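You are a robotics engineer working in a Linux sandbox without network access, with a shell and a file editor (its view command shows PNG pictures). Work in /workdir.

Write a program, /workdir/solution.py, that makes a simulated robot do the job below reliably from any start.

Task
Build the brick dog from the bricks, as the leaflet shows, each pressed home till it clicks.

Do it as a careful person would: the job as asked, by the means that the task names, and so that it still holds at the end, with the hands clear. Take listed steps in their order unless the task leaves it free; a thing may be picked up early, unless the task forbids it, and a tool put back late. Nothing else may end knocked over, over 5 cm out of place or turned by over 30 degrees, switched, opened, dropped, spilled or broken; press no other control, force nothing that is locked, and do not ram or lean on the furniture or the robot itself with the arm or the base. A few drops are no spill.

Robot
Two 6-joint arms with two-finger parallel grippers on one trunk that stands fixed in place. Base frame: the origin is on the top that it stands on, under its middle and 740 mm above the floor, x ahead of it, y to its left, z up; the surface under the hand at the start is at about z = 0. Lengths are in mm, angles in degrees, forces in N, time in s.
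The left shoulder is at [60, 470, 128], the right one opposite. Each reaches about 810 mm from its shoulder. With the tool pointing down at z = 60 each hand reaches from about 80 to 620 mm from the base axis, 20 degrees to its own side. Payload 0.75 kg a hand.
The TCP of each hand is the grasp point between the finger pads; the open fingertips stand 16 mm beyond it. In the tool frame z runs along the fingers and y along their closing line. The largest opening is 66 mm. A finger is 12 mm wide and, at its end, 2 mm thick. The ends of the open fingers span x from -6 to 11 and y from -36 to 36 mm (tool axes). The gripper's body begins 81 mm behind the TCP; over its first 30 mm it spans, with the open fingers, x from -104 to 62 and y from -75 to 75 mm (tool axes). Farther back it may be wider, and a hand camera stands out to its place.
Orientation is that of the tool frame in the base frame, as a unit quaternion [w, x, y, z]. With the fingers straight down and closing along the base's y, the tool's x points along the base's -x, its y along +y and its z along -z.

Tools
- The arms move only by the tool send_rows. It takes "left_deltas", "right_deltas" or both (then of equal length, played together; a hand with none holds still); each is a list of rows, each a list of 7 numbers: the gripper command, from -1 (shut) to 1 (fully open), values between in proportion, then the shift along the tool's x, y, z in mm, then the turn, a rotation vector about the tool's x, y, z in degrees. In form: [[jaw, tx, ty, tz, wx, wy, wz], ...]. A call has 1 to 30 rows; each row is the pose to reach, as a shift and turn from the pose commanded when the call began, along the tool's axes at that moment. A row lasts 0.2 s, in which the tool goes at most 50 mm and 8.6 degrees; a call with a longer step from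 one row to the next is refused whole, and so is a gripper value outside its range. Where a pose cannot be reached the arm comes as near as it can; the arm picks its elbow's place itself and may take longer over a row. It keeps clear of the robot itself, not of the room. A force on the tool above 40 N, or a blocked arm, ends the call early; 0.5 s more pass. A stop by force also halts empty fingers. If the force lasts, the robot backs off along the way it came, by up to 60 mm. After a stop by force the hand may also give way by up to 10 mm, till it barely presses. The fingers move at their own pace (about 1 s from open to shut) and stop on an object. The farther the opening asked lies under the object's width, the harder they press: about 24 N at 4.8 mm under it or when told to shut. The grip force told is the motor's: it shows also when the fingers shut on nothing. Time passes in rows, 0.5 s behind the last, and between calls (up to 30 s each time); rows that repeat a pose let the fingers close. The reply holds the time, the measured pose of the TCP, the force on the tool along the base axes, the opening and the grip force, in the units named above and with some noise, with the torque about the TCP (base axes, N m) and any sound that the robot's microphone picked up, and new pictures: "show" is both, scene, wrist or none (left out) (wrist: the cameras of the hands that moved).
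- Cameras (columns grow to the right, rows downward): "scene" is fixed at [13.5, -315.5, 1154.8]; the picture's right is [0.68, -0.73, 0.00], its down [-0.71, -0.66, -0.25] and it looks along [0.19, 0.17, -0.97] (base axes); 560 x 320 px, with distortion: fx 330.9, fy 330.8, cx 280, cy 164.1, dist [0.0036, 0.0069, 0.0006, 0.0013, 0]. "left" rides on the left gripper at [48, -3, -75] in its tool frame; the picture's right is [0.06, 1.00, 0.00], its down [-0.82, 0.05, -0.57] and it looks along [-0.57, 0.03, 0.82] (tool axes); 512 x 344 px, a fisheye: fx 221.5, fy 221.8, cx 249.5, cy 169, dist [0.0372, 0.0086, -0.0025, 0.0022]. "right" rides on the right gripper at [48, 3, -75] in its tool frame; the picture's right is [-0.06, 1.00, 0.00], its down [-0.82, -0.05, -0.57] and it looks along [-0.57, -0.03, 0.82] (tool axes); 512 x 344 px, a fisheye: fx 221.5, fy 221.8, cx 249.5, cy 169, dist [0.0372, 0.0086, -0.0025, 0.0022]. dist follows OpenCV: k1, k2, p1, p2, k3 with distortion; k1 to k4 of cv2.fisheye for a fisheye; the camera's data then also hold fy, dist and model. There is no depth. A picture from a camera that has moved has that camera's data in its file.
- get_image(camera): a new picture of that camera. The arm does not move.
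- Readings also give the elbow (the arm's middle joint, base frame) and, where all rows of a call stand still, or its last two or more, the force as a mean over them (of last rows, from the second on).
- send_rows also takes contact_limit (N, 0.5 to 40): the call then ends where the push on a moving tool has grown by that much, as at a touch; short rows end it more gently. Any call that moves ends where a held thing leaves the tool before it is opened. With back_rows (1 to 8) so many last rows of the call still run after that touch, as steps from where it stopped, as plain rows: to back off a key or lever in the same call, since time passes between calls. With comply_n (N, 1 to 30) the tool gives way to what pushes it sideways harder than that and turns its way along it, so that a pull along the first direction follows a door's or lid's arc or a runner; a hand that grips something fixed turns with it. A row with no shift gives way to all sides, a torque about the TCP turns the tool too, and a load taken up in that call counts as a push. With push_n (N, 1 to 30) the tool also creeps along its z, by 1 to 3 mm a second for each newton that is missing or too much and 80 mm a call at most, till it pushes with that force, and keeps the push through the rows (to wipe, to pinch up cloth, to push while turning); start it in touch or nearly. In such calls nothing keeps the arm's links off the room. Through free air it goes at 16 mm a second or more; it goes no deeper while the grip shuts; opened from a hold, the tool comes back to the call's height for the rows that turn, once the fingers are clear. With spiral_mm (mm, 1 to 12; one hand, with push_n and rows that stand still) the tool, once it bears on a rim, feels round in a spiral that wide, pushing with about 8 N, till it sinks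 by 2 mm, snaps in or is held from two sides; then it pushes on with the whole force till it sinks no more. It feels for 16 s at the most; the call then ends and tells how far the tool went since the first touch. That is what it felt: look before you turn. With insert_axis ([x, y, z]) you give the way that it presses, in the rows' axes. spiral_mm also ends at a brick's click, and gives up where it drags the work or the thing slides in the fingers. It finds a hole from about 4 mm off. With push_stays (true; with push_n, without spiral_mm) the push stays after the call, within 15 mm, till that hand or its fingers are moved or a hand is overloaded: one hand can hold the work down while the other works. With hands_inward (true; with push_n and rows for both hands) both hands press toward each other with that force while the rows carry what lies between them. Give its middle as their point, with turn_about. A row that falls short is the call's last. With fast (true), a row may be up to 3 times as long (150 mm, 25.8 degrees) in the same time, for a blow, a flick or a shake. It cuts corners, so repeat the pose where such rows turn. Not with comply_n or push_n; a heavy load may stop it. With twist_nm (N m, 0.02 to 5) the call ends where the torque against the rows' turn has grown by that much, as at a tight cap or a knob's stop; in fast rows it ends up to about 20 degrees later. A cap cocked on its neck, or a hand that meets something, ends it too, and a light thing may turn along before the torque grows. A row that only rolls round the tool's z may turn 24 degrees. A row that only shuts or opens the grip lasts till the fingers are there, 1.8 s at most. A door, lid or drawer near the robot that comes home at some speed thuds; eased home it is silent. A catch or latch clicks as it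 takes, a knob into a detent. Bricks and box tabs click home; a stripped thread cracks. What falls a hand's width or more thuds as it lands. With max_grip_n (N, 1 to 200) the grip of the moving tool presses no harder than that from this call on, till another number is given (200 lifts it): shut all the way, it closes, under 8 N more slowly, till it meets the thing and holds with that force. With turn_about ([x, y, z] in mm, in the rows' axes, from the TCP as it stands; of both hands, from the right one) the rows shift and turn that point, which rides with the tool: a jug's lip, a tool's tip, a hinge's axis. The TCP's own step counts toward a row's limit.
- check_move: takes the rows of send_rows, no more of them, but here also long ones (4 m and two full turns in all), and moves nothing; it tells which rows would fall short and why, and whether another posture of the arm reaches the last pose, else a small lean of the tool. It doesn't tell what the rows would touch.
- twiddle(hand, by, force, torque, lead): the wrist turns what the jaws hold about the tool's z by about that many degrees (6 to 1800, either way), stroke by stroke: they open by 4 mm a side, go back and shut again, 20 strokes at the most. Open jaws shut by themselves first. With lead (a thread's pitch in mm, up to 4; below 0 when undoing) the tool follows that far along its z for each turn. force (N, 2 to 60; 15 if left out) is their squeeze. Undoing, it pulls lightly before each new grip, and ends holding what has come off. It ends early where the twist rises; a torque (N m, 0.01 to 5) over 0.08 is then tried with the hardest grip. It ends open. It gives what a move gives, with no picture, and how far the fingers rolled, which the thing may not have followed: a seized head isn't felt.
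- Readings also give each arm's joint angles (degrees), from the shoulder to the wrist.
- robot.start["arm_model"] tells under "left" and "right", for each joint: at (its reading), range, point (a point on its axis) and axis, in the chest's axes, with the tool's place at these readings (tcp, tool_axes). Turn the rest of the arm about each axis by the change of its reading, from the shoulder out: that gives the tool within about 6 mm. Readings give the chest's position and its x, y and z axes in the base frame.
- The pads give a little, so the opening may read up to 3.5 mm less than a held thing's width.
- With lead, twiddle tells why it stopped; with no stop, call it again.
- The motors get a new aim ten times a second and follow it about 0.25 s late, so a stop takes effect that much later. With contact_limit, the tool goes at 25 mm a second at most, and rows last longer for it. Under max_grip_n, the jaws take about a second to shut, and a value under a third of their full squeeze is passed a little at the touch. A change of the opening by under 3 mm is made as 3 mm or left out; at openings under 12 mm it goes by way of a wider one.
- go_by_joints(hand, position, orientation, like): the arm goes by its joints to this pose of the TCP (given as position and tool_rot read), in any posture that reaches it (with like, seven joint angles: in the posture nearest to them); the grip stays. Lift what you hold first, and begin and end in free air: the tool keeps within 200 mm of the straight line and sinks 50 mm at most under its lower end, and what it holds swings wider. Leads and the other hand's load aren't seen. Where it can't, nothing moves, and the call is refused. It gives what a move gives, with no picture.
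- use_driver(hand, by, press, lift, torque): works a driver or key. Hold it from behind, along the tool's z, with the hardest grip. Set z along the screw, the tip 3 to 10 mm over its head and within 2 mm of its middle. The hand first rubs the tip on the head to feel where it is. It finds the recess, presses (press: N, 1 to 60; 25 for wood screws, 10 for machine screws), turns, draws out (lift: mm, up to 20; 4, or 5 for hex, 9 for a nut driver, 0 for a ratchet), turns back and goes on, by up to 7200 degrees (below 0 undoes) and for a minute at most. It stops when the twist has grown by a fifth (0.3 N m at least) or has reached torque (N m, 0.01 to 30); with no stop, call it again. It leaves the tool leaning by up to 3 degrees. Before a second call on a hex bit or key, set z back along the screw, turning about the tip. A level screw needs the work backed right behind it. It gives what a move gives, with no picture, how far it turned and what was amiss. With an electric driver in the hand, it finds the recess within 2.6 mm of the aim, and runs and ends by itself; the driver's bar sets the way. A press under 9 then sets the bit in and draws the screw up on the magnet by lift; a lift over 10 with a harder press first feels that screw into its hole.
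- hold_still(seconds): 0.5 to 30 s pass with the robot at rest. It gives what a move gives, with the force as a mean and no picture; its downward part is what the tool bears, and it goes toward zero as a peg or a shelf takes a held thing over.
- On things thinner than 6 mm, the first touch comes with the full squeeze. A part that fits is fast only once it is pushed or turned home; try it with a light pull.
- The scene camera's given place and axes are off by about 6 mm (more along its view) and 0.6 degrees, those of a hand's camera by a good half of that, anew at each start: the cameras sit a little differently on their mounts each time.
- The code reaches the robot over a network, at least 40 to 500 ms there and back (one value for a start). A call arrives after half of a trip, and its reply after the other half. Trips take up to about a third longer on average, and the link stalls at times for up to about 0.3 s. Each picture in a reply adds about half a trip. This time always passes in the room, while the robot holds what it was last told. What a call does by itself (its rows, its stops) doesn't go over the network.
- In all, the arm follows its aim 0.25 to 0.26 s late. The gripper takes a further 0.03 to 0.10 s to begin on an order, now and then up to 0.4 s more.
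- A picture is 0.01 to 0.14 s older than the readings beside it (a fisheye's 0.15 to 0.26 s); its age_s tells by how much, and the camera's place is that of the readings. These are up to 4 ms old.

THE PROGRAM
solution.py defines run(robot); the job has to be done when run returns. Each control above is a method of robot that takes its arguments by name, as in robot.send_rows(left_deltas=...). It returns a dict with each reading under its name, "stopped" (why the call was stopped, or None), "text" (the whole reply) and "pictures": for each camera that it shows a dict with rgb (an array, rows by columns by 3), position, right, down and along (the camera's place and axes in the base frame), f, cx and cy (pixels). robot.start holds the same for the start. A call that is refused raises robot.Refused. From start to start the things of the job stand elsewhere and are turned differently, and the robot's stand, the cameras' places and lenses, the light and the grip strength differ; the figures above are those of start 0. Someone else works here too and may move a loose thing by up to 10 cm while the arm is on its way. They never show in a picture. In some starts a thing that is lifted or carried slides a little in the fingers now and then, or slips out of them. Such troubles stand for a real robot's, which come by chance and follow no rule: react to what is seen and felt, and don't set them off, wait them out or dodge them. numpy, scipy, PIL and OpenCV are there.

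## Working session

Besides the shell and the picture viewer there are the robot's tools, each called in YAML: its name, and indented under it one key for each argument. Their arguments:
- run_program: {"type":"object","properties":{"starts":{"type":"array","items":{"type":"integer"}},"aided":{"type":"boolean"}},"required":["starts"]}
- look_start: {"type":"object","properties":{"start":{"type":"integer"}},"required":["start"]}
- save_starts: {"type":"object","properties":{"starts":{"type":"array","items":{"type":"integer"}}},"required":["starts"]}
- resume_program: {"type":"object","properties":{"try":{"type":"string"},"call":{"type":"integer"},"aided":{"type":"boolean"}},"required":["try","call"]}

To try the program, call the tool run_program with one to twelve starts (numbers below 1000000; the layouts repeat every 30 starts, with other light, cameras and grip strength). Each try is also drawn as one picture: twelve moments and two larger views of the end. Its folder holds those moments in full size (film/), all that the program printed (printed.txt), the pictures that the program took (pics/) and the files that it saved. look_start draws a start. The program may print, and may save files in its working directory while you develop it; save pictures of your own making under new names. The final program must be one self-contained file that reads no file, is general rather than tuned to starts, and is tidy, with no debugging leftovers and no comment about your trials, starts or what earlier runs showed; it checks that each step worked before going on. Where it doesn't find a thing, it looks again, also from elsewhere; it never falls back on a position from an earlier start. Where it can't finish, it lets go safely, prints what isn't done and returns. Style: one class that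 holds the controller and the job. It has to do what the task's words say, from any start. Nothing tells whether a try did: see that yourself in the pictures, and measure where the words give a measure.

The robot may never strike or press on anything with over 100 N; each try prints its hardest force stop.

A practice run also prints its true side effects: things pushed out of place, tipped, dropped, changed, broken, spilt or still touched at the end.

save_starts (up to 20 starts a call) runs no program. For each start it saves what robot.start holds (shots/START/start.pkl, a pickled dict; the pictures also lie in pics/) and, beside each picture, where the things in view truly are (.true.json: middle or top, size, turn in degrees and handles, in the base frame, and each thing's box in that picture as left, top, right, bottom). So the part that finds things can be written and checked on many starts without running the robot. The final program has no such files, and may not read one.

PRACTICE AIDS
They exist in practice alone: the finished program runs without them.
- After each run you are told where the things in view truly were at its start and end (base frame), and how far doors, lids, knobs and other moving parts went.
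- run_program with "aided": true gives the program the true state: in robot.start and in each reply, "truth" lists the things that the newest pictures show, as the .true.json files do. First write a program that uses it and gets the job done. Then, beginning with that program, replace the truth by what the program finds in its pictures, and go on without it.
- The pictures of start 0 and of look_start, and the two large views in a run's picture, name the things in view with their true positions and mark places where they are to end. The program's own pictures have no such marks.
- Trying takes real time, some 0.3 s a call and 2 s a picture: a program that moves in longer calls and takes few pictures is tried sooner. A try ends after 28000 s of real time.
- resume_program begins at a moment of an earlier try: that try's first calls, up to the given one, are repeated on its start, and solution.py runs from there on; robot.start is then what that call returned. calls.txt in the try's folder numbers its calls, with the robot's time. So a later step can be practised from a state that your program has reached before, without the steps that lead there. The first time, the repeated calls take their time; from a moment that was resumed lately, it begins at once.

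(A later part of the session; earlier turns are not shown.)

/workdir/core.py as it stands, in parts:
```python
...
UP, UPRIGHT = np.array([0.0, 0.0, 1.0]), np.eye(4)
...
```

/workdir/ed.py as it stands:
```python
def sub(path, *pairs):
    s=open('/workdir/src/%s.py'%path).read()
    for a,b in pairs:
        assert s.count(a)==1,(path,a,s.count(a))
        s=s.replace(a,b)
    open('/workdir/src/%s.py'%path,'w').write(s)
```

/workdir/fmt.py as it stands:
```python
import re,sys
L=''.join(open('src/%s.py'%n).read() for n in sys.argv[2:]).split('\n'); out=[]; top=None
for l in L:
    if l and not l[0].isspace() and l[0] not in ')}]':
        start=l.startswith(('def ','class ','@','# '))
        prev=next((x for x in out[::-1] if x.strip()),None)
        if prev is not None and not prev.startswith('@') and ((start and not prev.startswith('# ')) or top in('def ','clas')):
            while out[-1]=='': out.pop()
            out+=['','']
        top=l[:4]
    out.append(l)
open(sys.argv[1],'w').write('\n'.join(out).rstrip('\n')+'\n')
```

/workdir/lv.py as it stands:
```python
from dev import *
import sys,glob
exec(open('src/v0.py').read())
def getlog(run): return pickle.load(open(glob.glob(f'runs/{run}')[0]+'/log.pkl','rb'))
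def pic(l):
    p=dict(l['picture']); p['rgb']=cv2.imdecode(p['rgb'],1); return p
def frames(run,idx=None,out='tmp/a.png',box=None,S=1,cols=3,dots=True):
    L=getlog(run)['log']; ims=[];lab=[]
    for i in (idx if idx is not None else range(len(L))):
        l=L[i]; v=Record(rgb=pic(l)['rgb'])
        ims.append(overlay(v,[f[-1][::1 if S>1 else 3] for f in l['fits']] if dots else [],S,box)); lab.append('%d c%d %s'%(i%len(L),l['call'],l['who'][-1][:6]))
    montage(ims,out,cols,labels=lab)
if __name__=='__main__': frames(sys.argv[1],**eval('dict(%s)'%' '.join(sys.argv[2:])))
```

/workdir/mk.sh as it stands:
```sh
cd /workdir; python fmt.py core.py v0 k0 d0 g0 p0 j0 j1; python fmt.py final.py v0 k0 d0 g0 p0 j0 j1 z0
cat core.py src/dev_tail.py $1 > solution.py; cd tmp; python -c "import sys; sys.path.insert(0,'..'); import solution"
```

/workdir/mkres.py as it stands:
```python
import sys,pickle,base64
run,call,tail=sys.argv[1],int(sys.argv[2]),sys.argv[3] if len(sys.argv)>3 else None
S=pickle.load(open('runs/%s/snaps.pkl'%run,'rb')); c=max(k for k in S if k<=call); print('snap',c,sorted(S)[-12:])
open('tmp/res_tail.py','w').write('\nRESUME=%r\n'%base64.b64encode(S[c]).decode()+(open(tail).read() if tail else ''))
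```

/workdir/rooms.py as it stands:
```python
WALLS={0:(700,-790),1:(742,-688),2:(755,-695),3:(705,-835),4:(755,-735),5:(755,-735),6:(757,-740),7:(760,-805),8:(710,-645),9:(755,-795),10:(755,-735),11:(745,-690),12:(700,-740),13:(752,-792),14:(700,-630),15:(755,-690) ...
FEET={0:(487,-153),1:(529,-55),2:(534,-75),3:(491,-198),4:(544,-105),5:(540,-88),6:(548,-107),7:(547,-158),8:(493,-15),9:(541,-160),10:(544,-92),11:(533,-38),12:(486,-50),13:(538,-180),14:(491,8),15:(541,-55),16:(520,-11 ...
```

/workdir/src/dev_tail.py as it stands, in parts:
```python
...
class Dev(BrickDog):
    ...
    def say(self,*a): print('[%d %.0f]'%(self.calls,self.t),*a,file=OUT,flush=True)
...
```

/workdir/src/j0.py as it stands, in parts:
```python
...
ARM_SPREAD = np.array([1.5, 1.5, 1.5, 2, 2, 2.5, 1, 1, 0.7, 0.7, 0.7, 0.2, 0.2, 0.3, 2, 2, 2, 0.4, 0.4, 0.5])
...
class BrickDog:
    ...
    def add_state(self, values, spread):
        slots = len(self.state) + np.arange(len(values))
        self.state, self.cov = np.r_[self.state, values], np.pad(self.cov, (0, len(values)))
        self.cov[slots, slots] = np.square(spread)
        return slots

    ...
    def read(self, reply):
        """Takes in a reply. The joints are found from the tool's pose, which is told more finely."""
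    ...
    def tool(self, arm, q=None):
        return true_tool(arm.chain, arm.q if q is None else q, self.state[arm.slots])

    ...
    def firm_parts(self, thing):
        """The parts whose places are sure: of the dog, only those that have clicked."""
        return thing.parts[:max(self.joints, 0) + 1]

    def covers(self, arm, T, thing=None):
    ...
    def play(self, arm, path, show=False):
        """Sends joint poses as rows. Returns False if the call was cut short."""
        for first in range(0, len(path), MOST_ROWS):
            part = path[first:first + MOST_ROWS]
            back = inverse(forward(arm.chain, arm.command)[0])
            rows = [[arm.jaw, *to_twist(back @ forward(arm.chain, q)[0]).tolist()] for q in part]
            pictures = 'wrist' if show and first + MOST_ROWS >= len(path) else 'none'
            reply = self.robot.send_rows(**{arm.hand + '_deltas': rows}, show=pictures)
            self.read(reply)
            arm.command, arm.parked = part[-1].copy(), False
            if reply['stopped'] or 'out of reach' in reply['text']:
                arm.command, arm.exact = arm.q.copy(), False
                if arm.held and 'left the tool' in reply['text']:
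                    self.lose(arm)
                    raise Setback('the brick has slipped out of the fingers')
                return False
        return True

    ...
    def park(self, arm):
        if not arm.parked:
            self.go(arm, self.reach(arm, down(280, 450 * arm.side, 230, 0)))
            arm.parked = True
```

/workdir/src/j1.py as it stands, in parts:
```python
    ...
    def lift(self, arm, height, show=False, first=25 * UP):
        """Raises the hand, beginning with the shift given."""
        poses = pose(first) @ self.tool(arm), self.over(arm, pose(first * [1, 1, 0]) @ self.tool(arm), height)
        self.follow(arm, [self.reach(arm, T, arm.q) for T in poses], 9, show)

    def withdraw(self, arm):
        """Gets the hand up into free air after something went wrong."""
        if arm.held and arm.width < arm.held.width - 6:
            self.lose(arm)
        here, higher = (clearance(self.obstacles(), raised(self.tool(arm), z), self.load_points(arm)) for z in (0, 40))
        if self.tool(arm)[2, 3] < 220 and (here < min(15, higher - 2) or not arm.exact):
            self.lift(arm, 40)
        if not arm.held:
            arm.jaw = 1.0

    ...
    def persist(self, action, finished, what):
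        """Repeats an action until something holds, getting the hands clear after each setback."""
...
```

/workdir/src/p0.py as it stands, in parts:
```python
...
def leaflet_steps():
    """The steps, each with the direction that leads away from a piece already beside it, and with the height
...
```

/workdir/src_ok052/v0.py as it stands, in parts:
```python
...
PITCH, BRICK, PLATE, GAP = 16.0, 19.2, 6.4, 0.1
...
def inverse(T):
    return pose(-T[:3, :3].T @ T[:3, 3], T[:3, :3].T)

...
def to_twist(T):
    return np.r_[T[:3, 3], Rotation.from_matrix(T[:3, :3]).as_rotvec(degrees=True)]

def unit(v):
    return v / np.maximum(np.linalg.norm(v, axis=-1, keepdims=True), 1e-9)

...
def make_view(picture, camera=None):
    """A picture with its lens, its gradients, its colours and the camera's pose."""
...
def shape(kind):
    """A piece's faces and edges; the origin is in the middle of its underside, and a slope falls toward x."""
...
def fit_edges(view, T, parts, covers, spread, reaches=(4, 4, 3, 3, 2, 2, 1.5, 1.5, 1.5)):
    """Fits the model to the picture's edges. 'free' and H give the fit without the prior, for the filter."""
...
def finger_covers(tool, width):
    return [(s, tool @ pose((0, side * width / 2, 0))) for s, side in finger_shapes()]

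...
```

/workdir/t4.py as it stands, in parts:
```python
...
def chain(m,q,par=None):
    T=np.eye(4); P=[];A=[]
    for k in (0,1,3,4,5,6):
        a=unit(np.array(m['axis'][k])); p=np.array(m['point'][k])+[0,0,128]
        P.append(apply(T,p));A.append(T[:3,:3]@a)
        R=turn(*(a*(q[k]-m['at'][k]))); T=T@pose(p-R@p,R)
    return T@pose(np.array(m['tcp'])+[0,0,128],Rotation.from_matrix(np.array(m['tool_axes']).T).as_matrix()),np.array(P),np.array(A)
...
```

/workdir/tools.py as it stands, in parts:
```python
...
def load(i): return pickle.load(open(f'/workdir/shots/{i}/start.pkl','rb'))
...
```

```bash
cd /workdir; export OMP_NUM_THREADS=1; cat > t63.py <<'E'
from lv import *
import pickle,zlib,core
np.set_printoptions(suppress=True,precision=1,linewidth=170)
import sys
class U(pickle.Unpickler):
    def find_class(s,m,n):
        return getattr(core,n) if hasattr(core,n) and not m.startswith(('numpy','builtins','scipy')) else super().find_class(m,n)
import io
for run in ('055_start129','051_start129'):
    S=pickle.load(open('runs/%s/snaps.pkl'%run,'rb'))
    for c in sorted(S)[:1]+sorted(S)[10:11]:
        n,d=U(io.BytesIO(zlib.decompress(S[c]))).load()
        print(run,c,d['feet'])
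        for t in d['loose']:
            p=d['state'][t.slots]
            if p[0]>480 or not t.known: print('   ',t.kind,t.known,p,round(t.detail,2),{k:round(v,1) for k,v in t.misfits.items()})
E
python t63.py | cut -c1-200; python - <<'E'
from lv import *
L=getlog('055_start129')['log']
idx=[i for i,l in enumerate(L) if l['call']<=26 and l['hand']=='left']
frames('055_start129',idx,S=0.75,cols=4,dots=False)
E
```

```text
055_start129 26 [(np.float64(539.635454565758), np.float64(-364.7129768369084), np.float64(56.82398360350843))]
    blue plate False [ 354.4 -410.5    0. ] 0.71 {'blue plate': np.float64(2.3)}
    orange slope True [ 480.8 -289.1  171.6] 0.63 {'orange 2x4': np.float64(8.1), 'orange 2x3': np.float64(4.9), 'orange slope': np.float64(1.4), 'orange 2x2': np.float64(1.8)}
    white 1x2 False [323.2 381.9   0. ] 0.69 {'white 2x8': np.float64(16.4), 'white 1x2': np.float64(7.0), 'white 2x4': np.float64(1.4)}
    white 1x2 False [250.2 380.6   0. ] 0.74 {'white 2x8': np.float64(16.2), 'white 1x2': np.float64(7.1), 'white 2x4': np.float64(2.0)}
    orange slope True [ 485.3  172.9 -150.8] 0.61 {'orange 2x4': np.float64(7.9), 'orange 2x3': np.float64(4.6), 'orange slope': np.float64(1.2), 'orange 2x2': np.float64(1.6)}
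    white 1x2 False [247.1 490.1   0. ] 0.66 {'white 2x8': np.float64(16.3), 'white 1x2': np.float64(9.0), 'white 2x4': np.float64(3.3)}
    white 1x2 False [523.2 264.1   0. ] 0.54 {'black 2x3': np.float64(7.2), 'black slope': np.float64(2.8), 'black round': np.float64(1.1)}
    white 1x2 False [522.6 381.6   0. ] 0.58 {'black round': np.float64(12.5), 'black slope': np.float64(9.3), 'black 2x3': np.float64(5.0)}
    white 1x2 False [524.7 495.    0. ] 0.48 {'black round': np.float64(13.3), 'black slope': np.float64(9.5), 'black 2x3': np.float64(5.5)}
    white 1x2 False [436.2 493.3   0. ] 0.61 {'black round': np.float64(13.3), 'black slope': np.float64(9.5), 'black 2x3': np.float64(5.7)}
    white 1x2 False [360.2 472.    0. ] 0.67 {'white 2x8': np.float64(16.4), 'white 1x2': np.float64(8.6), 'white 2x4': np.float64(2.8)}
    white 1x2 False [376.2 613.2   0. ] 0.54 {'white 2x8': np.float64(12.2), 'white 1x2': np.float64(15.0), 'white 2x4': np.float64(6.6)}
    white 1x2 False [438.5 383.2   0. ] 0.62 {'black round': np.float64(13.4), 'black slope': np.float64(10.1), 'black 2x3': np.float64(6.0)}
055_start129 156 [(np.float64(539.635454565758), np.float64(-364.7129768369084), np.float64(56.82398360350843))]
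    blue plate False [ 354.4 -410.5    0. ] 0.71 {'blue plate': np.float64(2.3)}
    orange 2x2 True [ 483.1 -289.3  176.4] 0.77 {'orange 2x4': np.float64(7.4), 'orange 2x3': np.float64(4.4), 'orange slope': np.float64(1.4), 'orange 2x2': np.float64(1.6)}
    white 1x2 False [323.2 381.9   0. ] 0.69 {'white 2x8': np.float64(16.4), 'white 1x2': np.float64(7.0), 'white 2x4': np.float64(1.4)}
    white 1x2 False [250.2 380.6   0. ] 0.74 {'white 2x8': np.float64(16.2), 'white 1x2': np.float64(7.1), 'white 2x4': np.float64(2.0)}
    orange slope True [ 484.4  171.9 -150.7] 0.61 {'orange 2x4': np.float64(7.9), 'orange 2x3': np.float64(4.6), 'orange slope': np.float64(1.2), 'orange 2x2': np.float64(1.6)}
    white 1x2 False [247.1 490.1   0. ] 0.66 {'white 2x8': np.float64(16.3), 'white 1x2': np.float64(9.0), 'white 2x4': np.float64(3.3)}
    white 1x2 False [523.2 264.1   0. ] 0.54 {'black 2x3': np.float64(7.2), 'black slope': np.float64(2.8), 'black round': np.float64(1.1)}
    white 1x2 False [522.6 381.6   0. ] 0.58 {'black round': np.float64(12.5), 'black slope': np.float64(9.3), 'black 2x3': np.float64(5.0)}
    white 1x2 False [524.7 495.    0. ] 0.48 {'black round': np.float64(13.3), 'black slope': np.float64(9.5), 'black 2x3': np.float64(5.5)}
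    white 1x2 False [436.2 493.3   0. ] 0.61 {'black round': np.float64(13.3), 'black slope': np.float64(9.5), 'black 2x3': np.float64(5.7)}
    white 1x2 False [360.2 472.    0. ] 0.67 {'white 2x8': np.float64(16.4), 'white 1x2': np.float64(8.6), 'white 2x4': np.float64(2.8)}
    white 1x2 False [376.2 613.2   0. ] 0.54 {'white 2x8': np.float64(12.2), 'white 1x2': np.float64(15.0), 'white 2x4': np.float64(6.6)}
    white 1x2 False [438.5 383.2   0. ] 0.62 {'black round': np.float64(13.4), 'black slope': np.float64(10.1), 'black 2x3': np.float64(6.0)}
    white 1x2 False [161.7 -67.6   0. ] 0.0 {}
051_start129 26 [(np.float64(537.6715630834515), np.float64(-361.04126510228497), np.float64(56.63069600031667))]
    blue plate False [ 353.8 -411.1    0. ] 0.71 {'blue plate': np.float64(2.3)}
    white 1x2 False [322.6 381.    0. ] 0.7 {'white 2x8': np.float64(16.5), 'white 1x2': np.float64(6.8), 'white 2x4': np.float64(1.5)}
    white 1x2 False [250.  379.8   0. ] 0.74 {'white 2x8': np.float64(16.1), 'white 1x2': np.float64(7.5), 'white 2x4': np.float64(2.2)}
    orange slope True [ 481.1  173.3 -150.5] 0.62 {'orange 2x4': np.float64(8.1), 'orange 2x3': np.float64(4.8), 'orange 2x2': np.float64(1.7), 'orange slope': np.float64(1.1)}
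    white 1x2 False [246.4 489.6   0. ] 0.66 {'white 2x8': np.float64(16.5), 'white 1x2': np.float64(8.9), 'white 2x4': np.float64(3.5)}
    white 1x2 False [521.6 265.4   0. ] 0.55 {'black 2x3': np.float64(7.3), 'black slope': np.float64(2.7), 'black round': np.float64(1.0)}
    white 1x2 False [395.7 363.5   0. ] 0.68 {'black round': np.float64(12.4), 'black slope': np.float64(8.2), 'black 2x3': np.float64(4.9)}
    white 1x2 False [514.3 381.    0. ] 0.59 {'black round': np.float64(12.2), 'black slope': np.float64(9.1), 'black 2x3': np.float64(4.7)}
    white 1x2 False [517.5 494.5   0. ] 0.49 {'black round': np.float64(13.0), 'black slope': np.float64(9.2), 'black 2x3': np.float64(5.3)}
    white 1x2 False [430.2 492.2   0. ] 0.62 {'black round': np.float64(13.3), 'black slope': np.float64(9.6), 'black 2x3': np.float64(5.8)}
    white 1x2 False [358.6 470.5   0. ] 0.63 {'white 2x8': np.float64(16.4), 'white 1x2': np.float64(8.7), 'white 2x4': np.float64(2.7)}
    white 1x2 False [372.1 611.5   0. ] 0.55 {'white 2x8': np.float64(12.2), 'white 2x4': np.float64(6.7), 'white 1x2': np.float64(15.0)}
051_start129 252 [(np.float64(537.6715630834515), np.float64(-361.04126510228497), np.float64(56.63069600031667))]
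    orange 2x2 True [ 483.6 -285.9  175.6] 1.05 {'orange 2x4': np.float64(7.6), 'orange 2x3': np.float64(4.2), 'orange 2x2': np.float64(1.0), 'orange slope': np.float64(1.1)}
    white 1x2 False [322.6 381.    0. ] 0.7 {'white 2x8': np.float64(16.5), 'white 1x2': np.float64(6.8), 'white 2x4': np.float64(1.5)}
    white 1x2 False [250.  379.8   0. ] 0.74 {'white 2x8': np.float64(16.1), 'white 1x2': np.float64(7.5), 'white 2x4': np.float64(2.2)}
    orange slope True [ 481.1  174.9 -150.3] 0.62 {'orange 2x4': np.float64(8.1), 'orange 2x3': np.float64(4.8), 'orange 2x2': np.float64(1.7), 'orange slope': np.float64(1.1)}
    white 1x2 False [246.4 489.6   0. ] 0.66 {'white 2x8': np.float64(16.5), 'white 1x2': np.float64(8.9), 'white 2x4': np.float64(3.5)}
    white 1x2 False [521.6 265.4   0. ] 0.55 {'black 2x3': np.float64(7.3), 'black slope': np.float64(2.7), 'black round': np.float64(1.0)}
    white 1x2 False [395.7 363.5   0. ] 0.68 {'black round': np.float64(12.4), 'black slope': np.float64(8.2), 'black 2x3': np.float64(4.9)}
    white 1x2 False [514.3 381.    0. ] 0.59 {'black round': np.float64(12.2), 'black slope': np.float64(9.1), 'black 2x3': np.float64(4.7)}
    white 1x2 False [517.5 494.5   0. ] 0.49 {'black round': np.float64(13.0), 'black slope': np.float64(9.2), 'black 2x3': np.float64(5.3)}
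    white 1x2 False [430.2 492.2   0. ] 0.62 {'black round': np.float64(13.3), 'black slope': np.float64(9.6), 'black 2x3': np.float64(5.8)}
    white 1x2 False [358.6 470.5   0. ] 0.63 {'white 2x8': np.float64(16.4), 'white 1x2': np.float64(8.7), 'white 2x4': np.float64(2.7)}
    white 1x2 False [372.1 611.5   0. ] 0.55 {'white 2x8': np.float64(12.2), 'white 2x4': np.float64(6.7), 'white 1x2': np.float64(15.0)}
```

```bash
cd /workdir; grep -h "out of reach" runs/*/dev.txt runs/*/printed.txt 2>/dev/null | sed 's/.*(row [0-9]*: //; s/;.*//' | cut -c1-100 | sort | uniq -c | sort -rn | head; grep -c "out of reach" runs/0[45]*/dev.txt | grep -v ":0"; grep -c "rejected base" runs/0[45]*/dev.txt | grep -v ":0" | tr '\n' ' '; sed -n 50,73p src/j0.py
```

```text
     71 the arm would meet the robot's body
      1 the arm can't take that pose from this posture
      1 [647 1622] SETBACK a pose is out of reach
      1 [644 1614] SETBACK a pose is out of reach
      1 [641 1605] SETBACK a pose is out of reach
      1 [638 1597] SETBACK a pose is out of reach
      1 [635 1588] SETBACK a pose is out of reach
      1 [632 1580] SETBACK a pose is out of reach
      1 [629 1572] SETBACK a pose is out of reach
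      1 [626 1564] SETBACK a pose is out of reach
runs/040_start9/dev.txt:1
runs/041_start70/dev.txt:5
runs/042_start90/dev.txt:1
runs/048_start120/dev.txt:1
runs/051_start129/dev.txt:1
runs/051_start133/dev.txt:1
runs/055_start129/dev.txt:35
runs/040_start13/dev.txt:5 runs/040_start3/dev.txt:2 runs/040_start5/dev.txt:1 runs/040_start9/dev.txt:2 runs/041_start66/dev.txt:1 runs/041_start79/dev.txt:1 runs/041_start83/dev.txt:1 runs/042_start100/dev.txt:2 runs/042_start91/dev.txt:1 runs/042_start97/dev.txt:1 runs/042_start98/dev.txt:3 runs/043_start104/dev.txt:2 runs/043_start105/dev.txt:1 runs/043_start108/dev.txt:1 runs/043_start111/dev.txt:2 runs/043_start112/dev.txt:4 runs/043_start113/dev.txt:2 runs/048_start115/dev.txt:1 runs/048_start117/dev.txt:1 runs/048_start119/dev.txt:1 runs/048_start120/dev.txt:1 runs/048_start124/dev.txt:2 runs/049_start98/dev.txt:8 runs/050_start125/dev.txt:2 runs/050_start92/dev.txt:1 runs/051_start127/dev.txt:1 runs/051_start130/dev.txt:1 runs/051_start131/dev.txt:1 runs/054_start122/dev.txt:4 runs/054_start124/dev.txt:2 runs/054_start126/dev.txt:7 runs/054_start127/dev.txt:5 runs/054_start136/dev.txt:1 runs/054_start140/dev.txt:2 runs/055_start114/dev.txt:8 runs/055_start122/dev.txt:10 runs/055_start130/dev.txt:24 runs/055_start131/dev.txt:6 runs/055_start136/dev.txt:2 runs/055_start140/dev.txt:4         self.robot, self.steps = robot, leaflet_steps()
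        self.state, self.cov = np.zeros(0), np.zeros((0, 0))
        self.dog, self.dog_seen, self.loose, self.fallen = None, False, [], None
        self.feet, self.walls, self.surveys = [], [], 0
        self.joints = self.waived = self.clicks = self.pops = self.pushes = 0
        start = robot.start
        chest = pose(start['chest position'], Rotation.from_matrix(np.array(start['chest axes'], float).T).as_matrix())
        self.arms = [Record(hand=hand, side=side, chain=make_chain(start['arm_model'][hand], chest), jaw=1.0, q=None,
                            held=None, exact=False, parked=False, trim=np.zeros(6), slots=self.add_state(np.zeros(20), ARM_SPREAD))
                     for hand, side in (('left', 1), ('right', -1))]
        self.read(start)
        for arm in self.arms:
            view = make_view(start['pictures'][arm.hand])
            arm.mount = inverse(fit_fingers(view, inverse(view.camera) @ arm.reading, arm.width).T)
            arm.command = arm.q.copy()

    # Belief: one Kalman filter holds the errors of both arms and the places of all things.

    def add_state(self, values, spread):
        slots = len(self.state) + np.arange(len(values))
        self.state, self.cov = np.r_[self.state, values], np.pad(self.cov, (0, len(values)))
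        self.cov[slots, slots] = np.square(spread)
        return slots
```

```bash
cd /workdir; for r in 040_start9 042_start90 048_start120 051_start129 051_start133; do echo == $r; grep -B2 -A3 "out of reach" runs/$r/dev.txt | cut -c1-220; done; for r in 042_start91 043_start111 043_start112 048_start115 048_start117 048_start120 041_start79 051_start127 051_start130; do echo == $r; grep -B1 "rejected base" runs/$r/dev.txt | cut -c1-130; done
```

```text
== 040_start9
[82 165] DONE 0 white 2x4 pushes 1 pops 0 asks 14
[92 165] plan white 2x4 [ 210.33 -526.98   47.46] right cost 3.9/1.8 (0, 0, -16, 0) 
[98 181]   reply ["right hand out of reach, approached as far as the arm can: row 3 (row 3: the arm would meet the robot's body; short by 5.0 mm and 1.0 degrees)"]
[98 181] SETBACK a move was stopped
[129 184] plan white 2x4 [ 209.87 -526.83   47.42] right cost 4.0/4.0 (0, 0, 24, 0) 
[151 252]   lying aside 2.77 above 5.01 [-2.68 -0.68  5.01  0.04 -0.74 -0.02] F 1.0 n 8 m 0.60 0.64
== 042_start90
[489 1021] DONE 13 orange 2x4 pushes 0 pops 0 asks 44
[494 1021] plan black round [ 170.42 -502.26   -1.25] right cost 3.0/1.8 (0, 0, 16, 0) 
[499 1038]   reply ["right hand out of reach, approached as far as the arm can: row 4 (row 4: the arm would meet the robot's body; short by 5.0 mm and 1.0 degrees)"]
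[499 1038] SETBACK a move was stopped
[513 1040] plan black round [ 171.75 -501.7     3.88] right cost 5.1/4.5 (345, 0, 24, 0) 
[533 1098]   lying aside 0.15 above 5.66 [ 0.04 -0.11  5.66 -0.18 -0.55 -0.2 ] F 1.1 n 5 m 0.52 0.56
== 048_start120
[430 939] DONE 13 orange 2x4 pushes 0 pops 0 asks 36
[435 939] plan black round [ 170.84 -502.43   -1.66] right cost 3.0/1.8 (0, 0, 16, 0) 
[440 958]   reply ["right hand out of reach, approached as far as the arm can: row 4 (row 4: the arm would meet the robot's body; short by 6.0 mm and 1.0 degrees)"]
[440 958] SETBACK a move was stopped
[454 960] plan black round [ 171.25 -502.23    4.48] right cost 5.1/4.5 (345, 0, 24, 0) 
[466 998]   grip 0.51 146 [-0.66 -0.05  1.44  0.13  0.49 -0.89]
== 051_start129
[102 204] DONE 0 white 2x4 pushes 1 pops 0 asks 16
[118 204] plan white 2x4 [ 216.21 -520.91   47.92] right cost 3.8/1.8 (180, 0, 16, 0) 
[124 223]   reply ["right hand out of reach, approached as far as the arm can: row 3 (row 3: the arm would meet the robot's body; short by 8.0 mm and 2.0 degrees)"]
[124 223] SETBACK a move was stopped
[152 226] plan white 2x4 [ 216.14 -520.93   48.11] right cost 4.0/4.0 (0, 0, 24, 0) 
[172 278]   lying aside 1.18 above 5.08 [ 0.78 -0.84  5.08 -0.25 -0.84  0.09] F 6.7 n 3 m 0.59 0.57
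== 051_start133
[250 514] DONE 7 black 2x3 pushes 0 pops 0 asks 27
[254 514] plan orange 2x2 [ 163.23 -575.15   25.96] right cost 1.7/0.0 (270, 0, 0, 0) 
[260 536]   reply ["right hand out of reach, approached as far as the arm can: row 5 (row 5: the arm would meet the robot's body; short by 3.0 mm and 1.0 degrees)"]
[260 536] SETBACK a move was stopped
[280 538] plan orange 2x2 [537.68 151.11   0.64] left cost 0.4/0.4 (0, 0, -8, 0) 
[291 571] put down orange 2x2 
== 042_start91
[623 1442]   reply ['heard: click, pop']
[625 1447]   rejected base 0.49 1370 [-1.44  0.06  2.76  1.02 -0.   -0.01]
== 043_start111
[171 411] plan white 2x8 [181.35  75.47   4.65] right cost 0.2/0.0 (0, 0, 0, 0) 
[176 428]   rejected base 0.54 1677 [ 0.24  1.63 -2.3   0.65  0.14 -0.03]
--
[541 1292]   reply ['heard: click, pop']
[542 1294]   rejected base 0.51 1618 [ 1.97  0.08  1.58 -1.65 -0.14 -0.06]
== 043_start112
[62 180] plan white 2x4 [ 285.91 -279.62   51.47] right cost 0.8/0.4 (0, 0, -8, 0) 
[72 211]   rejected base 0.64 1429 [-1.69 -0.63  3.28 -0.38  0.52  0.07]
[72 211]   rejected base 0.65 1436 [-1.69 -0.62  3.23 -0.32  0.53  0.07]
--
[183 437]   lying aside 1.81 above 6.26 [-0.97 -1.48  6.26 -0.2   0.15 -0.21] F 3.1 n 3 m 0.69 0.61
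[184 439]   rejected base 0.61 1630 [-0.74 -0.86  4.44 -0.5   0.33 -0.  ]
[184 439]   rejected base 0.61 1630 [-0.74 -0.86  4.44 -0.5   0.33 -0.  ]
== 048_start115
[403 954] plan black round [ 441.92 -245.81   15.59] right cost 1.4/0.4 (0, 0, -8, 0) 
[422 1012]   rejected base 0.64 614 [ 1.5   0.5   0.69  0.15 -1.13 -0.42]
== 048_start117
[318 718]   lying aside 1.35 above 4.75 [ 1.31 -0.06  4.75  0.25 -0.43 -0.23] F 1.7 n 3 m 0.65 0.53
[322 729]   rejected base 0.52 779 [-1.19  1.29 -2.97  0.36  0.44 -0.07]
== 048_start120
[475 1025]   lying aside 0.40 above 3.68 [-0.33 -0.15  3.68  0.18  0.79 -0.21] F -1.2 n 6 m 0.44 0.44
[476 1027]   rejected base 0.38 696 [ 4.11  0.43  3.46  0.04 -1.17  0.1 ]
== 041_start79
[177 330] plan white 2x8 [209.2   -0.97 -90.14] right cost 0.1/0.0 (180, 0, 0, 0) 
[187 360]   rejected base 0.5 355 [-0.1   0.46 -5.65  0.17 -0.16 -0.16]
== 051_start127
[613 1375]   press 11/0.0 13/0.1 25/0.1 30/0.1 36/0.1 -1/0.1 -1/-0.6
[617 1380]   rejected base 0.45 1699 [-3.08 -1.03 -3.29 -0.37  0.86  0.01]
== 051_start130
[221 514]   lying aside 0.99 above 3.80 [-0.21  0.44  3.8  -0.13  0.98 -0.52] F -0.9 n 2 m 0.66 0.65
[222 516]   rejected base 0.63 648 [-3.57  1.84  5.76  0.17  0.93 -0.18]
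```

```bash
cd /workdir; cat > e5.py <<'E'
from ed import sub
sub('j0',('''                            held=None, exact=False, parked=False, trim=np.zeros(6), slots=self.add_state(np.zeros(20), ARM_SPREAD))
''','''                            held=None, exact=False, parked=False, balks=0, trim=np.zeros(6),
                            slots=self.add_state(np.zeros(20), ARM_SPREAD))
'''),
('''            arm.command, arm.parked = part[-1].copy(), False
''','''            arm.command, arm.parked = part[-1].copy(), False
            arm.balks = arm.balks + 1 if "robot's body" in reply['text'] else 0
'''),
('''        """The parts whose places are sure: of the dog, only those that have clicked."""
        return thing.parts[:max(self.joints, 0) + 1]
''','''        """The parts whose places are sure: of the dog, only those that have clicked, and after a pop not the top layers."""
        limit = thing.parts[-1][1][2, 3] - 4 * PLATE if self.pops else np.inf
        return thing.parts[:1] + list(takewhile(lambda part: part[1][2, 3] < limit, thing.parts[1:max(self.joints, 0) + 1]))
'''))
sub('j1',('''        """Gets the hand up into free air after something went wrong."""''',
'''        """Gets the hand up into free air after something went wrong. Where the robot balks again at coming so near
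        to itself, the hand first goes away from the pole or from the arm's base."""'''),
('''        if self.tool(arm)[2, 3] < 220 and (here''','''        if arm.balks > 1:
            away = min(((self.tool(arm)[:3, 3] - post) * [1, 1, 0] for post in (0, arm.chain.shoulder)), key=np.linalg.norm)
            self.lift(arm, 20, first=30 * unit(away) + 2 * UP)
        elif self.tool(arm)[2, 3] < 220 and (here'''))
E
python e5.py; grep -n "^from itertools\|^import" src/v0.py; grep -n "^PITCH\|PLATE =" src/*.py | head -3
```

```text
2:import re
4:from itertools import islice, product
7:import cv2
8:import numpy as np
src/v0.py:13:PITCH, BRICK, PLATE, GAP = 16.0, 19.2, 6.4, 0.1
```

```bash
cd /workdir; export OMP_NUM_THREADS=1; sed -i 's/thing.parts\[-1\]\[1\]\[2, 3\] - 4 \* PLATE/thing.parts[-1][1][2, 3] - BRICK - 1/' src/j0.py; sed -i 's/from itertools import islice, product/from itertools import islice, product, takewhile/' src/v0.py; sh mk.sh; cat > t64.py <<'E'
from lv import *
import re
np.set_printoptions(suppress=True,precision=2,linewidth=170)
S=leaflet_steps()
for run in '051_start122 051_start125 051_start129 048_start114 048_start115 048_start116 048_start117 048_start120 048_start123 053_start140 043_start112'.split():
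    calls=[int(m) for m in re.findall(r'\[(\d+) \d+\] TOP PRESS 15',open('runs/%s/dev.txt'%run).read())]
    for l in getlog(run)['log']:
        if l['call'] in calls and l['who'][-1]=='standing':
            place,n=l['dog']; view=make_view(pic(l),l['camera']); parts=[(shape('base'),UPRIGHT)]+[(shape(s.kind),s.site) for s in S[:n-1]]
            T=l['fits'][-1][3]; out=[]
            for k in (n-1,14):
                covers=finger_covers(inverse(T)@inverse(l['mount']),l['width'])+parts[k:]
                f=fit_edges(view,T,parts[:k],covers,(5,5,1.2,.7,.7,5))
                out.append('%.2f %4d %s'%(f.match,f.count,to_twist(inverse(T)@f.T)))
            print(run,l['call'],*out,sep=' | ')
E
python t64.py 2>&1 | cut -c1-170
```

```text
Traceback (most recent call last):
  File "/workdir/t64.py", line 4, in <module>
    S=leaflet_steps()
      ^^^^^^^^^^^^^
NameError: name 'leaflet_steps' is not defined
```

```bash
cd /workdir; export OMP_NUM_THREADS=1; sed -i 's/^import re$/import re\nfrom core import */' t64.py; python t64.py 2>&1 | cut -c1-170
```

```text
051_start122 | 587 | 0.37 1581 [-0.04  0.1  -0.04  0.13  0.03  0.02] | 0.41 1100 [ 0.09 -0.09 -0.81 -0.26 -0.15  0.14]
051_start125 | 615 | 0.45 1797 [ 0.02  0.    0.03 -0.   -0.01 -0.  ] | 0.44 1223 [-0.17  0.11 -0.46  0.33  0.1   0.07]
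051_start129 | 748 | 0.40 1647 [-0.01  0.06  0.13  0.03 -0.01  0.04] | 0.40 1168 [ 0.08 -0.15 -0.7  -0.35 -0.19  0.07]
048_start114 | 623 | 0.43 1564 [-0.03 -0.01 -0.21 -0.01  0.04  0.  ] | 0.45 1083 [-0.06 -0.09 -0.82 -0.25  0.04  0.06]
048_start114 | 696 | 0.42 1653 [-0.05 -0.01 -0.09  0.    0.03 -0.01] | 0.45 1074 [ 0.    0.14 -1.26  0.42 -0.14 -0.23]
048_start115 | 512 | 0.49 2174 [-0.02 -0.01 -0.07 -0.   -0.    0.  ] | 0.46 1509 [ 0.14  0.06  0.23  0.07  0.03 -0.09]
048_start116 | 609 | 0.53 1645 [ 0.01 -0.03  0.24 -0.   -0.02  0.02] | 0.49 1067 [-0.03  0.19  0.21  0.34 -0.03 -0.08]
048_start117 | 627 | 0.48 1547 [ 0.01 -0.01  0.01 -0.01 -0.01  0.01] | 0.49  964 [-0.29  0.08 -0.28  0.4   0.21 -0.45]
048_start120 | 639 | 0.46 1651 [-0.04 -0.03  0.03 -0.02  0.02 -0.04] | 0.48 1076 [-0.16  0.1  -0.89  0.52  0.1  -0.45]
048_start123 | 683 | 0.52 1728 [ 0.02 -0.01  0.05 -0.01 -0.02 -0.01] | 0.49 1153 [-0.1   0.02  0.   -0.05  0.08  0.06]
053_start140 | 681 | 0.46 1765 [-0.04  0.01 -0.02  0.    0.02 -0.01] | 0.44 1190 [-0.18  0.02 -0.18  0.07  0.13 -0.12]
043_start112 | 617 | 0.38 2216 [ 0.    0.03 -0.03  0.01 -0.    0.  ] | 0.37 1691 [-0.3  -0.03  0.29 -0.09  0.32  0.01]
043_start112 | 670 | 0.44 2214 [ 0.    0.01 -0.05 -0.   -0.    0.  ] | 0.41 1687 [ 0.    0.04  0.09  0.1   0.01 -0.02]
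```

```bash
cd /workdir; export OMP_NUM_THREADS=1; python t56.py; cat > tmp/tail129.py <<'E'

_init=Dev.__init__
def init(self,robot):
    _init(self,robot)
    for arm in self.arms: arm.balks=0
Dev.__init__=init
E
python mkres.py 055_start129 230 tmp/tail129.py; sh mk.sh tmp/res_tail.py; cp -r src src_055b
```

```text
unused def __init__
no docstring: ['__init__']
long lines []
snap 212 [91, 98, 103, 116, 133, 140, 156, 164, 169, 179, 200, 212]
```

resume_program:
  try: "055_start129"
  call: 212
  aided: true

```text
start 129: the program ran to its end; ended at 635 s after 67 calls; force stops 0; side effects: none; picture: runs/057_start129/film.png
truly, at the start (base frame, mm): green base plate middle [145.0, -168.0, 5.0], turned -116.0 degrees; white two-by-four brick middle [190.0, -390.0, 12.0], turned -33.0 degrees; white two-by-four brick middle [293.0, -339.0, 12.0], turned 1.0 degrees; red round brick middle [367.0, -254.0, 12.0], turned 73.0 degrees; orange two-by-two brick middle [289.0, -136.0, 12.0], turned 123.0 degrees; orange two-by-two brick middle [481.0, -285.0, 12.0], turned -95.0 degrees; white two-by-eight brick middle [410.0, -44.0, 12.0], turned -71.0 degrees; orange two-by-two brick middle [290.0, -492.0, 12.0], turned 128.0 degrees; black two-by-three brick middle [353.0, 167.0, 12.0], turned -121.0 degrees; orange two-by-three brick middle [278.0, 104.0, 12.0], turned -140.0 degrees; orange two-by-two sloped brick middle [477.0, 174.0, 12.0], turned -149.0 degrees; blue two-by-three building plate middle [395.0, -405.0, 5.0], turned -164.0 degrees; white one-by-two brick middle [377.0, -156.0, 12.0], turned 0.0 degrees; white two-by-four brick middle [213.0, -520.0, 12.0], turned 48.0 degrees; orange two-by-four brick middle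 [367.0, 72.0, 12.0], turned 176.0 degrees; black round plate middle [272.0, -252.0, 5.0], turned -92.0 degrees
truly, at the end (base frame, mm): green base plate middle [145.0, -170.0, 5.0], turned -116.0 degrees; white two-by-four brick middle [190.0, -390.0, 12.0], turned -33.0 degrees; white two-by-four brick middle [131.0, -199.0, 18.0], turned 64.0 degrees; red round brick middle [367.0, -254.0, 12.0], turned 73.0 degrees; orange two-by-two brick middle [138.0, -184.0, 57.0], turned 154.0 degrees; orange two-by-two brick middle [481.0, -285.0, 12.0], turned -95.0 degrees; white two-by-eight brick middle [410.0, -44.0, 12.0], turned -71.0 degrees; orange two-by-two brick middle [290.0, -492.0, 12.0], turned 128.0 degrees; black two-by-three brick middle [353.0, 167.0, 12.0], turned -121.0 degrees; orange two-by-three brick middle [278.0, 104.0, 12.0], turned -140.0 degrees; orange two-by-two sloped brick middle [477.0, 174.0, 12.0], turned -149.0 degrees; blue two-by-three building plate middle [395.0, -405.0, 5.0], turned -164.0 degrees; white one-by-two brick middle [377.0, -156.0, 12.0], turned 0.0 degrees; white two-by-four brick middle [213.0, -520.0, 12.0], turned 48.0 degrees; orange two-by-four brick middle [138.0, -184.0, 37.0], turned -26.0 degrees; black round plate middle [272.0, -252.0, 5.0], turned -92.0 degrees
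The dog is built, and every piece has clicked home.
parts 5 joints 5 clicks 5 waived 0 t 635.3 cpu 14
```

```bash
cd /workdir; cut -c1-200 runs/057_start129/dev.txt | head -50
```

```text
[212 453] DONE 0 white 2x4 pushes 1 pops 0 asks 0
[212 453] DONE 1 orange 2x4 pushes 1 pops 0 asks 0
[212 453] DONE 2 orange 2x2 pushes 1 pops 0 asks 0
[212 453] DONE 3 black slope pushes 1 pops 0 asks 0
[212 453] look at [ 274.56 -255.73] 105
[213 456] look at [358.22 165.4 ] 105
[215 464] look at [ 274.75 -255.62] 105
[218 475] look at [ 192.89 -393.2 ] 105
[220 480] look at [ 381.03 -159.62] 105
[221 484] look at [358.14 165.44] 105
[223 492] look at [414.84 -47.6 ] 105
[225 501] look at [ 216.15 -523.11] 105
[228 508] look at [ 192.63 -210.98] 105
[229 512] look at [ 163.19 -269.64] 105
[230 515] look at [161.71 -67.64] 105
[231 518] look at [ 103.87 -268.35] 105
[232 521] look at [523.21 264.12] 105
[234 529] plan black slope [ 556.32  260.75 -160.8 ] left cost 0.5/0.4 (180, 0, -8, 0) 
[241 549]   grip 0.52 166 [-0.05  0.18 -1.46 -0.05 -0.32  0.08]
[241 549] put down black slope 
[243 556]   grip 0.55 166 [ 0.14  0.01 -0.26 -0.05  1.97 -0.03]
[247 568]   settle 2.9 3 [-0.9   2.07 -2.94  0.61  0.13  0.03] [-0.3, 2.8, 9.9] [0.18, 0.06, 0.02] [ 0.07  0.11 -0.14  0.07 -0.1   0.09]
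[249 571]   at [134.19  15.99  59.04]
[249 571] plan black slope [130.95  17.69  89.97] right cost 0.1/0.0 (0, 0, 0, 0) 
[268 622]   lying aside 0.61 above 4.13 [ 0.6   0.08  4.16  0.03 -0.21  0.05] F 0.7 n 3 m 0.52 0.53
[276 628]   press -0/0.2 1/1.2 3/1.3 7/1.6 8/1.7 8/3.0 10/4.7 click 0/4.9
[278 632] DONE 4 black slope pushes 0 pops 0 asks 2
[278 632] DONE 4 black slope pushes 0 pops 0 asks 2
```

```bash
cd /workdir; export OMP_NUM_THREADS=1; cat > tmp/tail129.py <<'E'

_init=Dev.__init__
def init(self,robot):
    _init(self,robot)
    for arm in self.arms: arm.balks=0
    self.read(robot.start)
    for arm in self.arms: arm.command=arm.q.copy(); arm.exact=False; arm.parked=arm.hand=='left'
    self.arms[1].balks=1
    def stop(): self.park(self.arms[1])
    self.persist(self.clear_away,lambda: self.arms[1].parked,'escape'); self.say('ESCAPED',self.tool(self.arms[1])[:3,3])
Dev.__init__=init
Dev.work=lambda self: None
E
python mkres.py 055_start129 230 tmp/tail129.py; sh mk.sh tmp/res_tail.py
```

```text
snap 212 [91, 98, 103, 116, 133, 140, 156, 164, 169, 179, 200, 212]
```

resume_program:
  try: "055_start129"
  call: 236
  aided: true

```text
start 129: the program ran to its end; ended at 555 s after 7 calls; force stops 0; side effects: none; picture: runs/058_start129/film.png
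truly, at the start (base frame, mm): green base plate middle [145.0, -168.0, 5.0], turned -116.0 degrees; white two-by-four brick middle [190.0, -390.0, 12.0], turned -33.0 degrees; white two-by-four brick middle [293.0, -339.0, 12.0], turned 1.0 degrees; red round brick middle [367.0, -254.0, 12.0], turned 73.0 degrees; orange two-by-two brick middle [289.0, -136.0, 12.0], turned 123.0 degrees; orange two-by-two brick middle [481.0, -285.0, 12.0], turned -95.0 degrees; white two-by-eight brick middle [410.0, -44.0, 12.0], turned -71.0 degrees; orange two-by-two brick middle [290.0, -492.0, 12.0], turned 128.0 degrees; black two-by-three brick middle [353.0, 167.0, 12.0], turned -121.0 degrees; orange two-by-three brick middle [278.0, 104.0, 12.0], turned -140.0 degrees; orange two-by-two sloped brick middle [477.0, 174.0, 12.0], turned -149.0 degrees; blue two-by-three building plate middle [395.0, -405.0, 5.0], turned -164.0 degrees; white one-by-two brick middle [377.0, -156.0, 12.0], turned 0.0 degrees; white two-by-four brick middle [213.0, -520.0, 12.0], turned 48.0 degrees; orange two-by-four brick middle [367.0, 72.0, 12.0], turned 176.0 degrees; black round plate middle [272.0, -252.0, 5.0], turned -92.0 degrees
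truly, at the end (base frame, mm): green base plate middle [146.0, -170.0, 5.0], turned -115.0 degrees; white two-by-four brick middle [190.0, -390.0, 12.0], turned -33.0 degrees; white two-by-four brick middle [133.0, -199.0, 18.0], turned 65.0 degrees; red round brick middle [367.0, -254.0, 12.0], turned 73.0 degrees; orange two-by-two brick middle [140.0, -185.0, 57.0], turned 155.0 degrees; orange two-by-two brick middle [481.0, -285.0, 12.0], turned -95.0 degrees; white two-by-eight brick middle [410.0, -44.0, 12.0], turned -71.0 degrees; orange two-by-two brick middle [290.0, -492.0, 12.0], turned 128.0 degrees; black two-by-three brick middle [353.0, 167.0, 12.0], turned -121.0 degrees; orange two-by-three brick middle [278.0, 104.0, 12.0], turned -140.0 degrees; orange two-by-two sloped brick middle [477.0, 174.0, 12.0], turned -149.0 degrees; blue two-by-three building plate middle [395.0, -405.0, 5.0], turned -164.0 degrees; white one-by-two brick middle [377.0, -156.0, 12.0], turned 0.0 degrees; white two-by-four brick middle [213.0, -520.0, 12.0], turned 48.0 degrees; orange two-by-four brick middle [140.0, -185.0, 37.0], turned -25.0 degrees; black round plate middle [272.0, -252.0, 5.0], turned -92.0 degrees
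parts 4 joints 4 clicks 4 waived 0 t 554.9 cpu 0
```

```bash
cd /workdir; cut -c1-200 runs/058_start129/dev.txt | head; export OMP_NUM_THREADS=1; sh mk.sh; timeout 500 python mock.py "range(4)" "[1]" 2>&1 | tail -n 8 | cut -c1-200
```

```text
[212 538]   reply ["right hand out of reach, approached as far as the arm can: row 9 (row 9: the arm would meet the robot's body; short by 16.0 mm and 0.0 degrees)"]
[213 539]   reply ["right hand out of reach, approached as far as the arm can: row 1 (row 1: the arm would meet the robot's body; short by 9.0 mm and 0.0 degrees)"]
[213 539] SETBACK a move was stopped
[219 555] ESCAPED [ 281.37 -448.4   230.67]
(0, 1) puts 3 asks 44 worst (7.3, 17) cpu 35 
(1, 1) puts 1 asks 24 worst (5.0, 7) cpu 31 
(2, 1) puts 5 asks 20 worst (4.9, 14) cpu 39 
(3, 1) puts 3 asks 150 worst (6.6, 15) cpu 28 
```

```bash
cd /workdir; export OMP_NUM_THREADS=1; sh mk.sh; cp final.py solution.py; cp final.py tmp/final_059.py; rm -rf src_ok059; cp -r src src_ok059; python t56.py; diff tmp/final_052.py final.py | grep '^>' | cut -c1-160; wc -l solution.py; tail -n 5 solution.py
```

```text
unused def __init__
no docstring: ['__init__']
long lines []
> from itertools import islice, product, takewhile
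> def pushing_poses(step, lean):
>     """Poses with the fingertips on two rows of studs, one finger leading by the lean, and their opening.
>     A push on an ear may lever the head up, so there the second finger stands just over the head's far side."""
>     top, opening = step.site @ pose(shape(step.kind).studs.mean(0) + UP * STUD_HEIGHT), PITCH * (1 + step.overhangs) - 2
>     top = top @ (pose(rotation=turn(y=4)) @ flat(-PITCH, 0, 0, 90) if step.overhangs else pose(rotation=turn(x=lean)))
>     return [top @ down(0, 0, 0, yaw) @ pose(rotation=turn(y=pitch)) @ pose(-TIP)
>         self.feet, self.walls, self.surveys = [], [], 0
>         self.joints = self.waived = self.clicks = self.pops = self.pushes = 0
>                             held=None, exact=False, parked=False, balks=0, trim=np.zeros(6),
>                             slots=self.add_state(np.zeros(20), ARM_SPREAD))
>         """The parts whose places are sure: of the dog, only those that have clicked, and after a pop not the top layers."""
>         limit = thing.parts[-1][1][2, 3] - BRICK - 1 if self.pops else np.inf
>         return thing.parts[:1] + list(takewhile(lambda part: part[1][2, 3] < limit, thing.parts[1:max(self.joints, 0) + 1]))
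>             arm.balks = arm.balks + 1 if "robot's body" in reply['text'] else 0
>         """Gets the hand up into free air after something went wrong. Where the robot balks again at coming so near
>         to itself, the hand first goes away from the pole or from the arm's base."""
>         if arm.balks > 1:
>             away = min(((self.tool(arm)[:3, 3] - post) * [1, 1, 0] for post in (0, arm.chain.shoulder)), key=np.linalg.norm)
>             self.lift(arm, 20, first=30 * unit(away) + 2 * UP)
>         elif self.tool(arm)[2, 3] < 220 and (here < min(15, higher - 2) or not arm.exact):
>     def plan_push(self, step, lean=0):
>         (tools, opening), solids, plans = pushing_poses(step, lean), self.obstacles(), []
>         opened, so after one it pushes on each piece that has no other over it in turn. Each round pushes a little
>         differently; after the third, the click is waived till the end if the piece looks seated."""
>         leaning = self.plan_push(plan.step, (0, 4, -4)[rounds % 3])
>         plan = leaning if leaning.cost < np.inf else plan
>         target, above = self.dog.seen @ plan.tool, 1.5 + (max(lying.above, 0) if lying else 1.0)
>             force = min(16 + 8 * rounds, 38) if step.overhangs else 38
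>             self.press(arm, above + 2.5, force, force, step.overhangs)
>             self.joints, self.waived = len(built), self.waived + len(built) - self.joints
>             late = self.joints - (len(self.dog.parts) - 1)
>             self.joints, self.waived, self.pops, self.pushes = self.joints - late, max(self.waived - late, 0), 0, 0
>         """Builds step by step, and then seeks any click that is still missing as it would after a pop."""
>         self.joints, self.waived, self.pops, self.pushes = self.joints - self.waived, 0, self.waived, 0
>         self.persist(self.advance, lambda: self.is_done(len(self.steps) - 1), 'a missing click')
>             if self.waived:
>                 print('Not finished: all pieces are on, but %d of the clicks have not been heard.' % self.waived)
2265 solution.py
            print('Not finished: %s.' % defeat)


def run(robot):
    BrickDog(robot).work()
```

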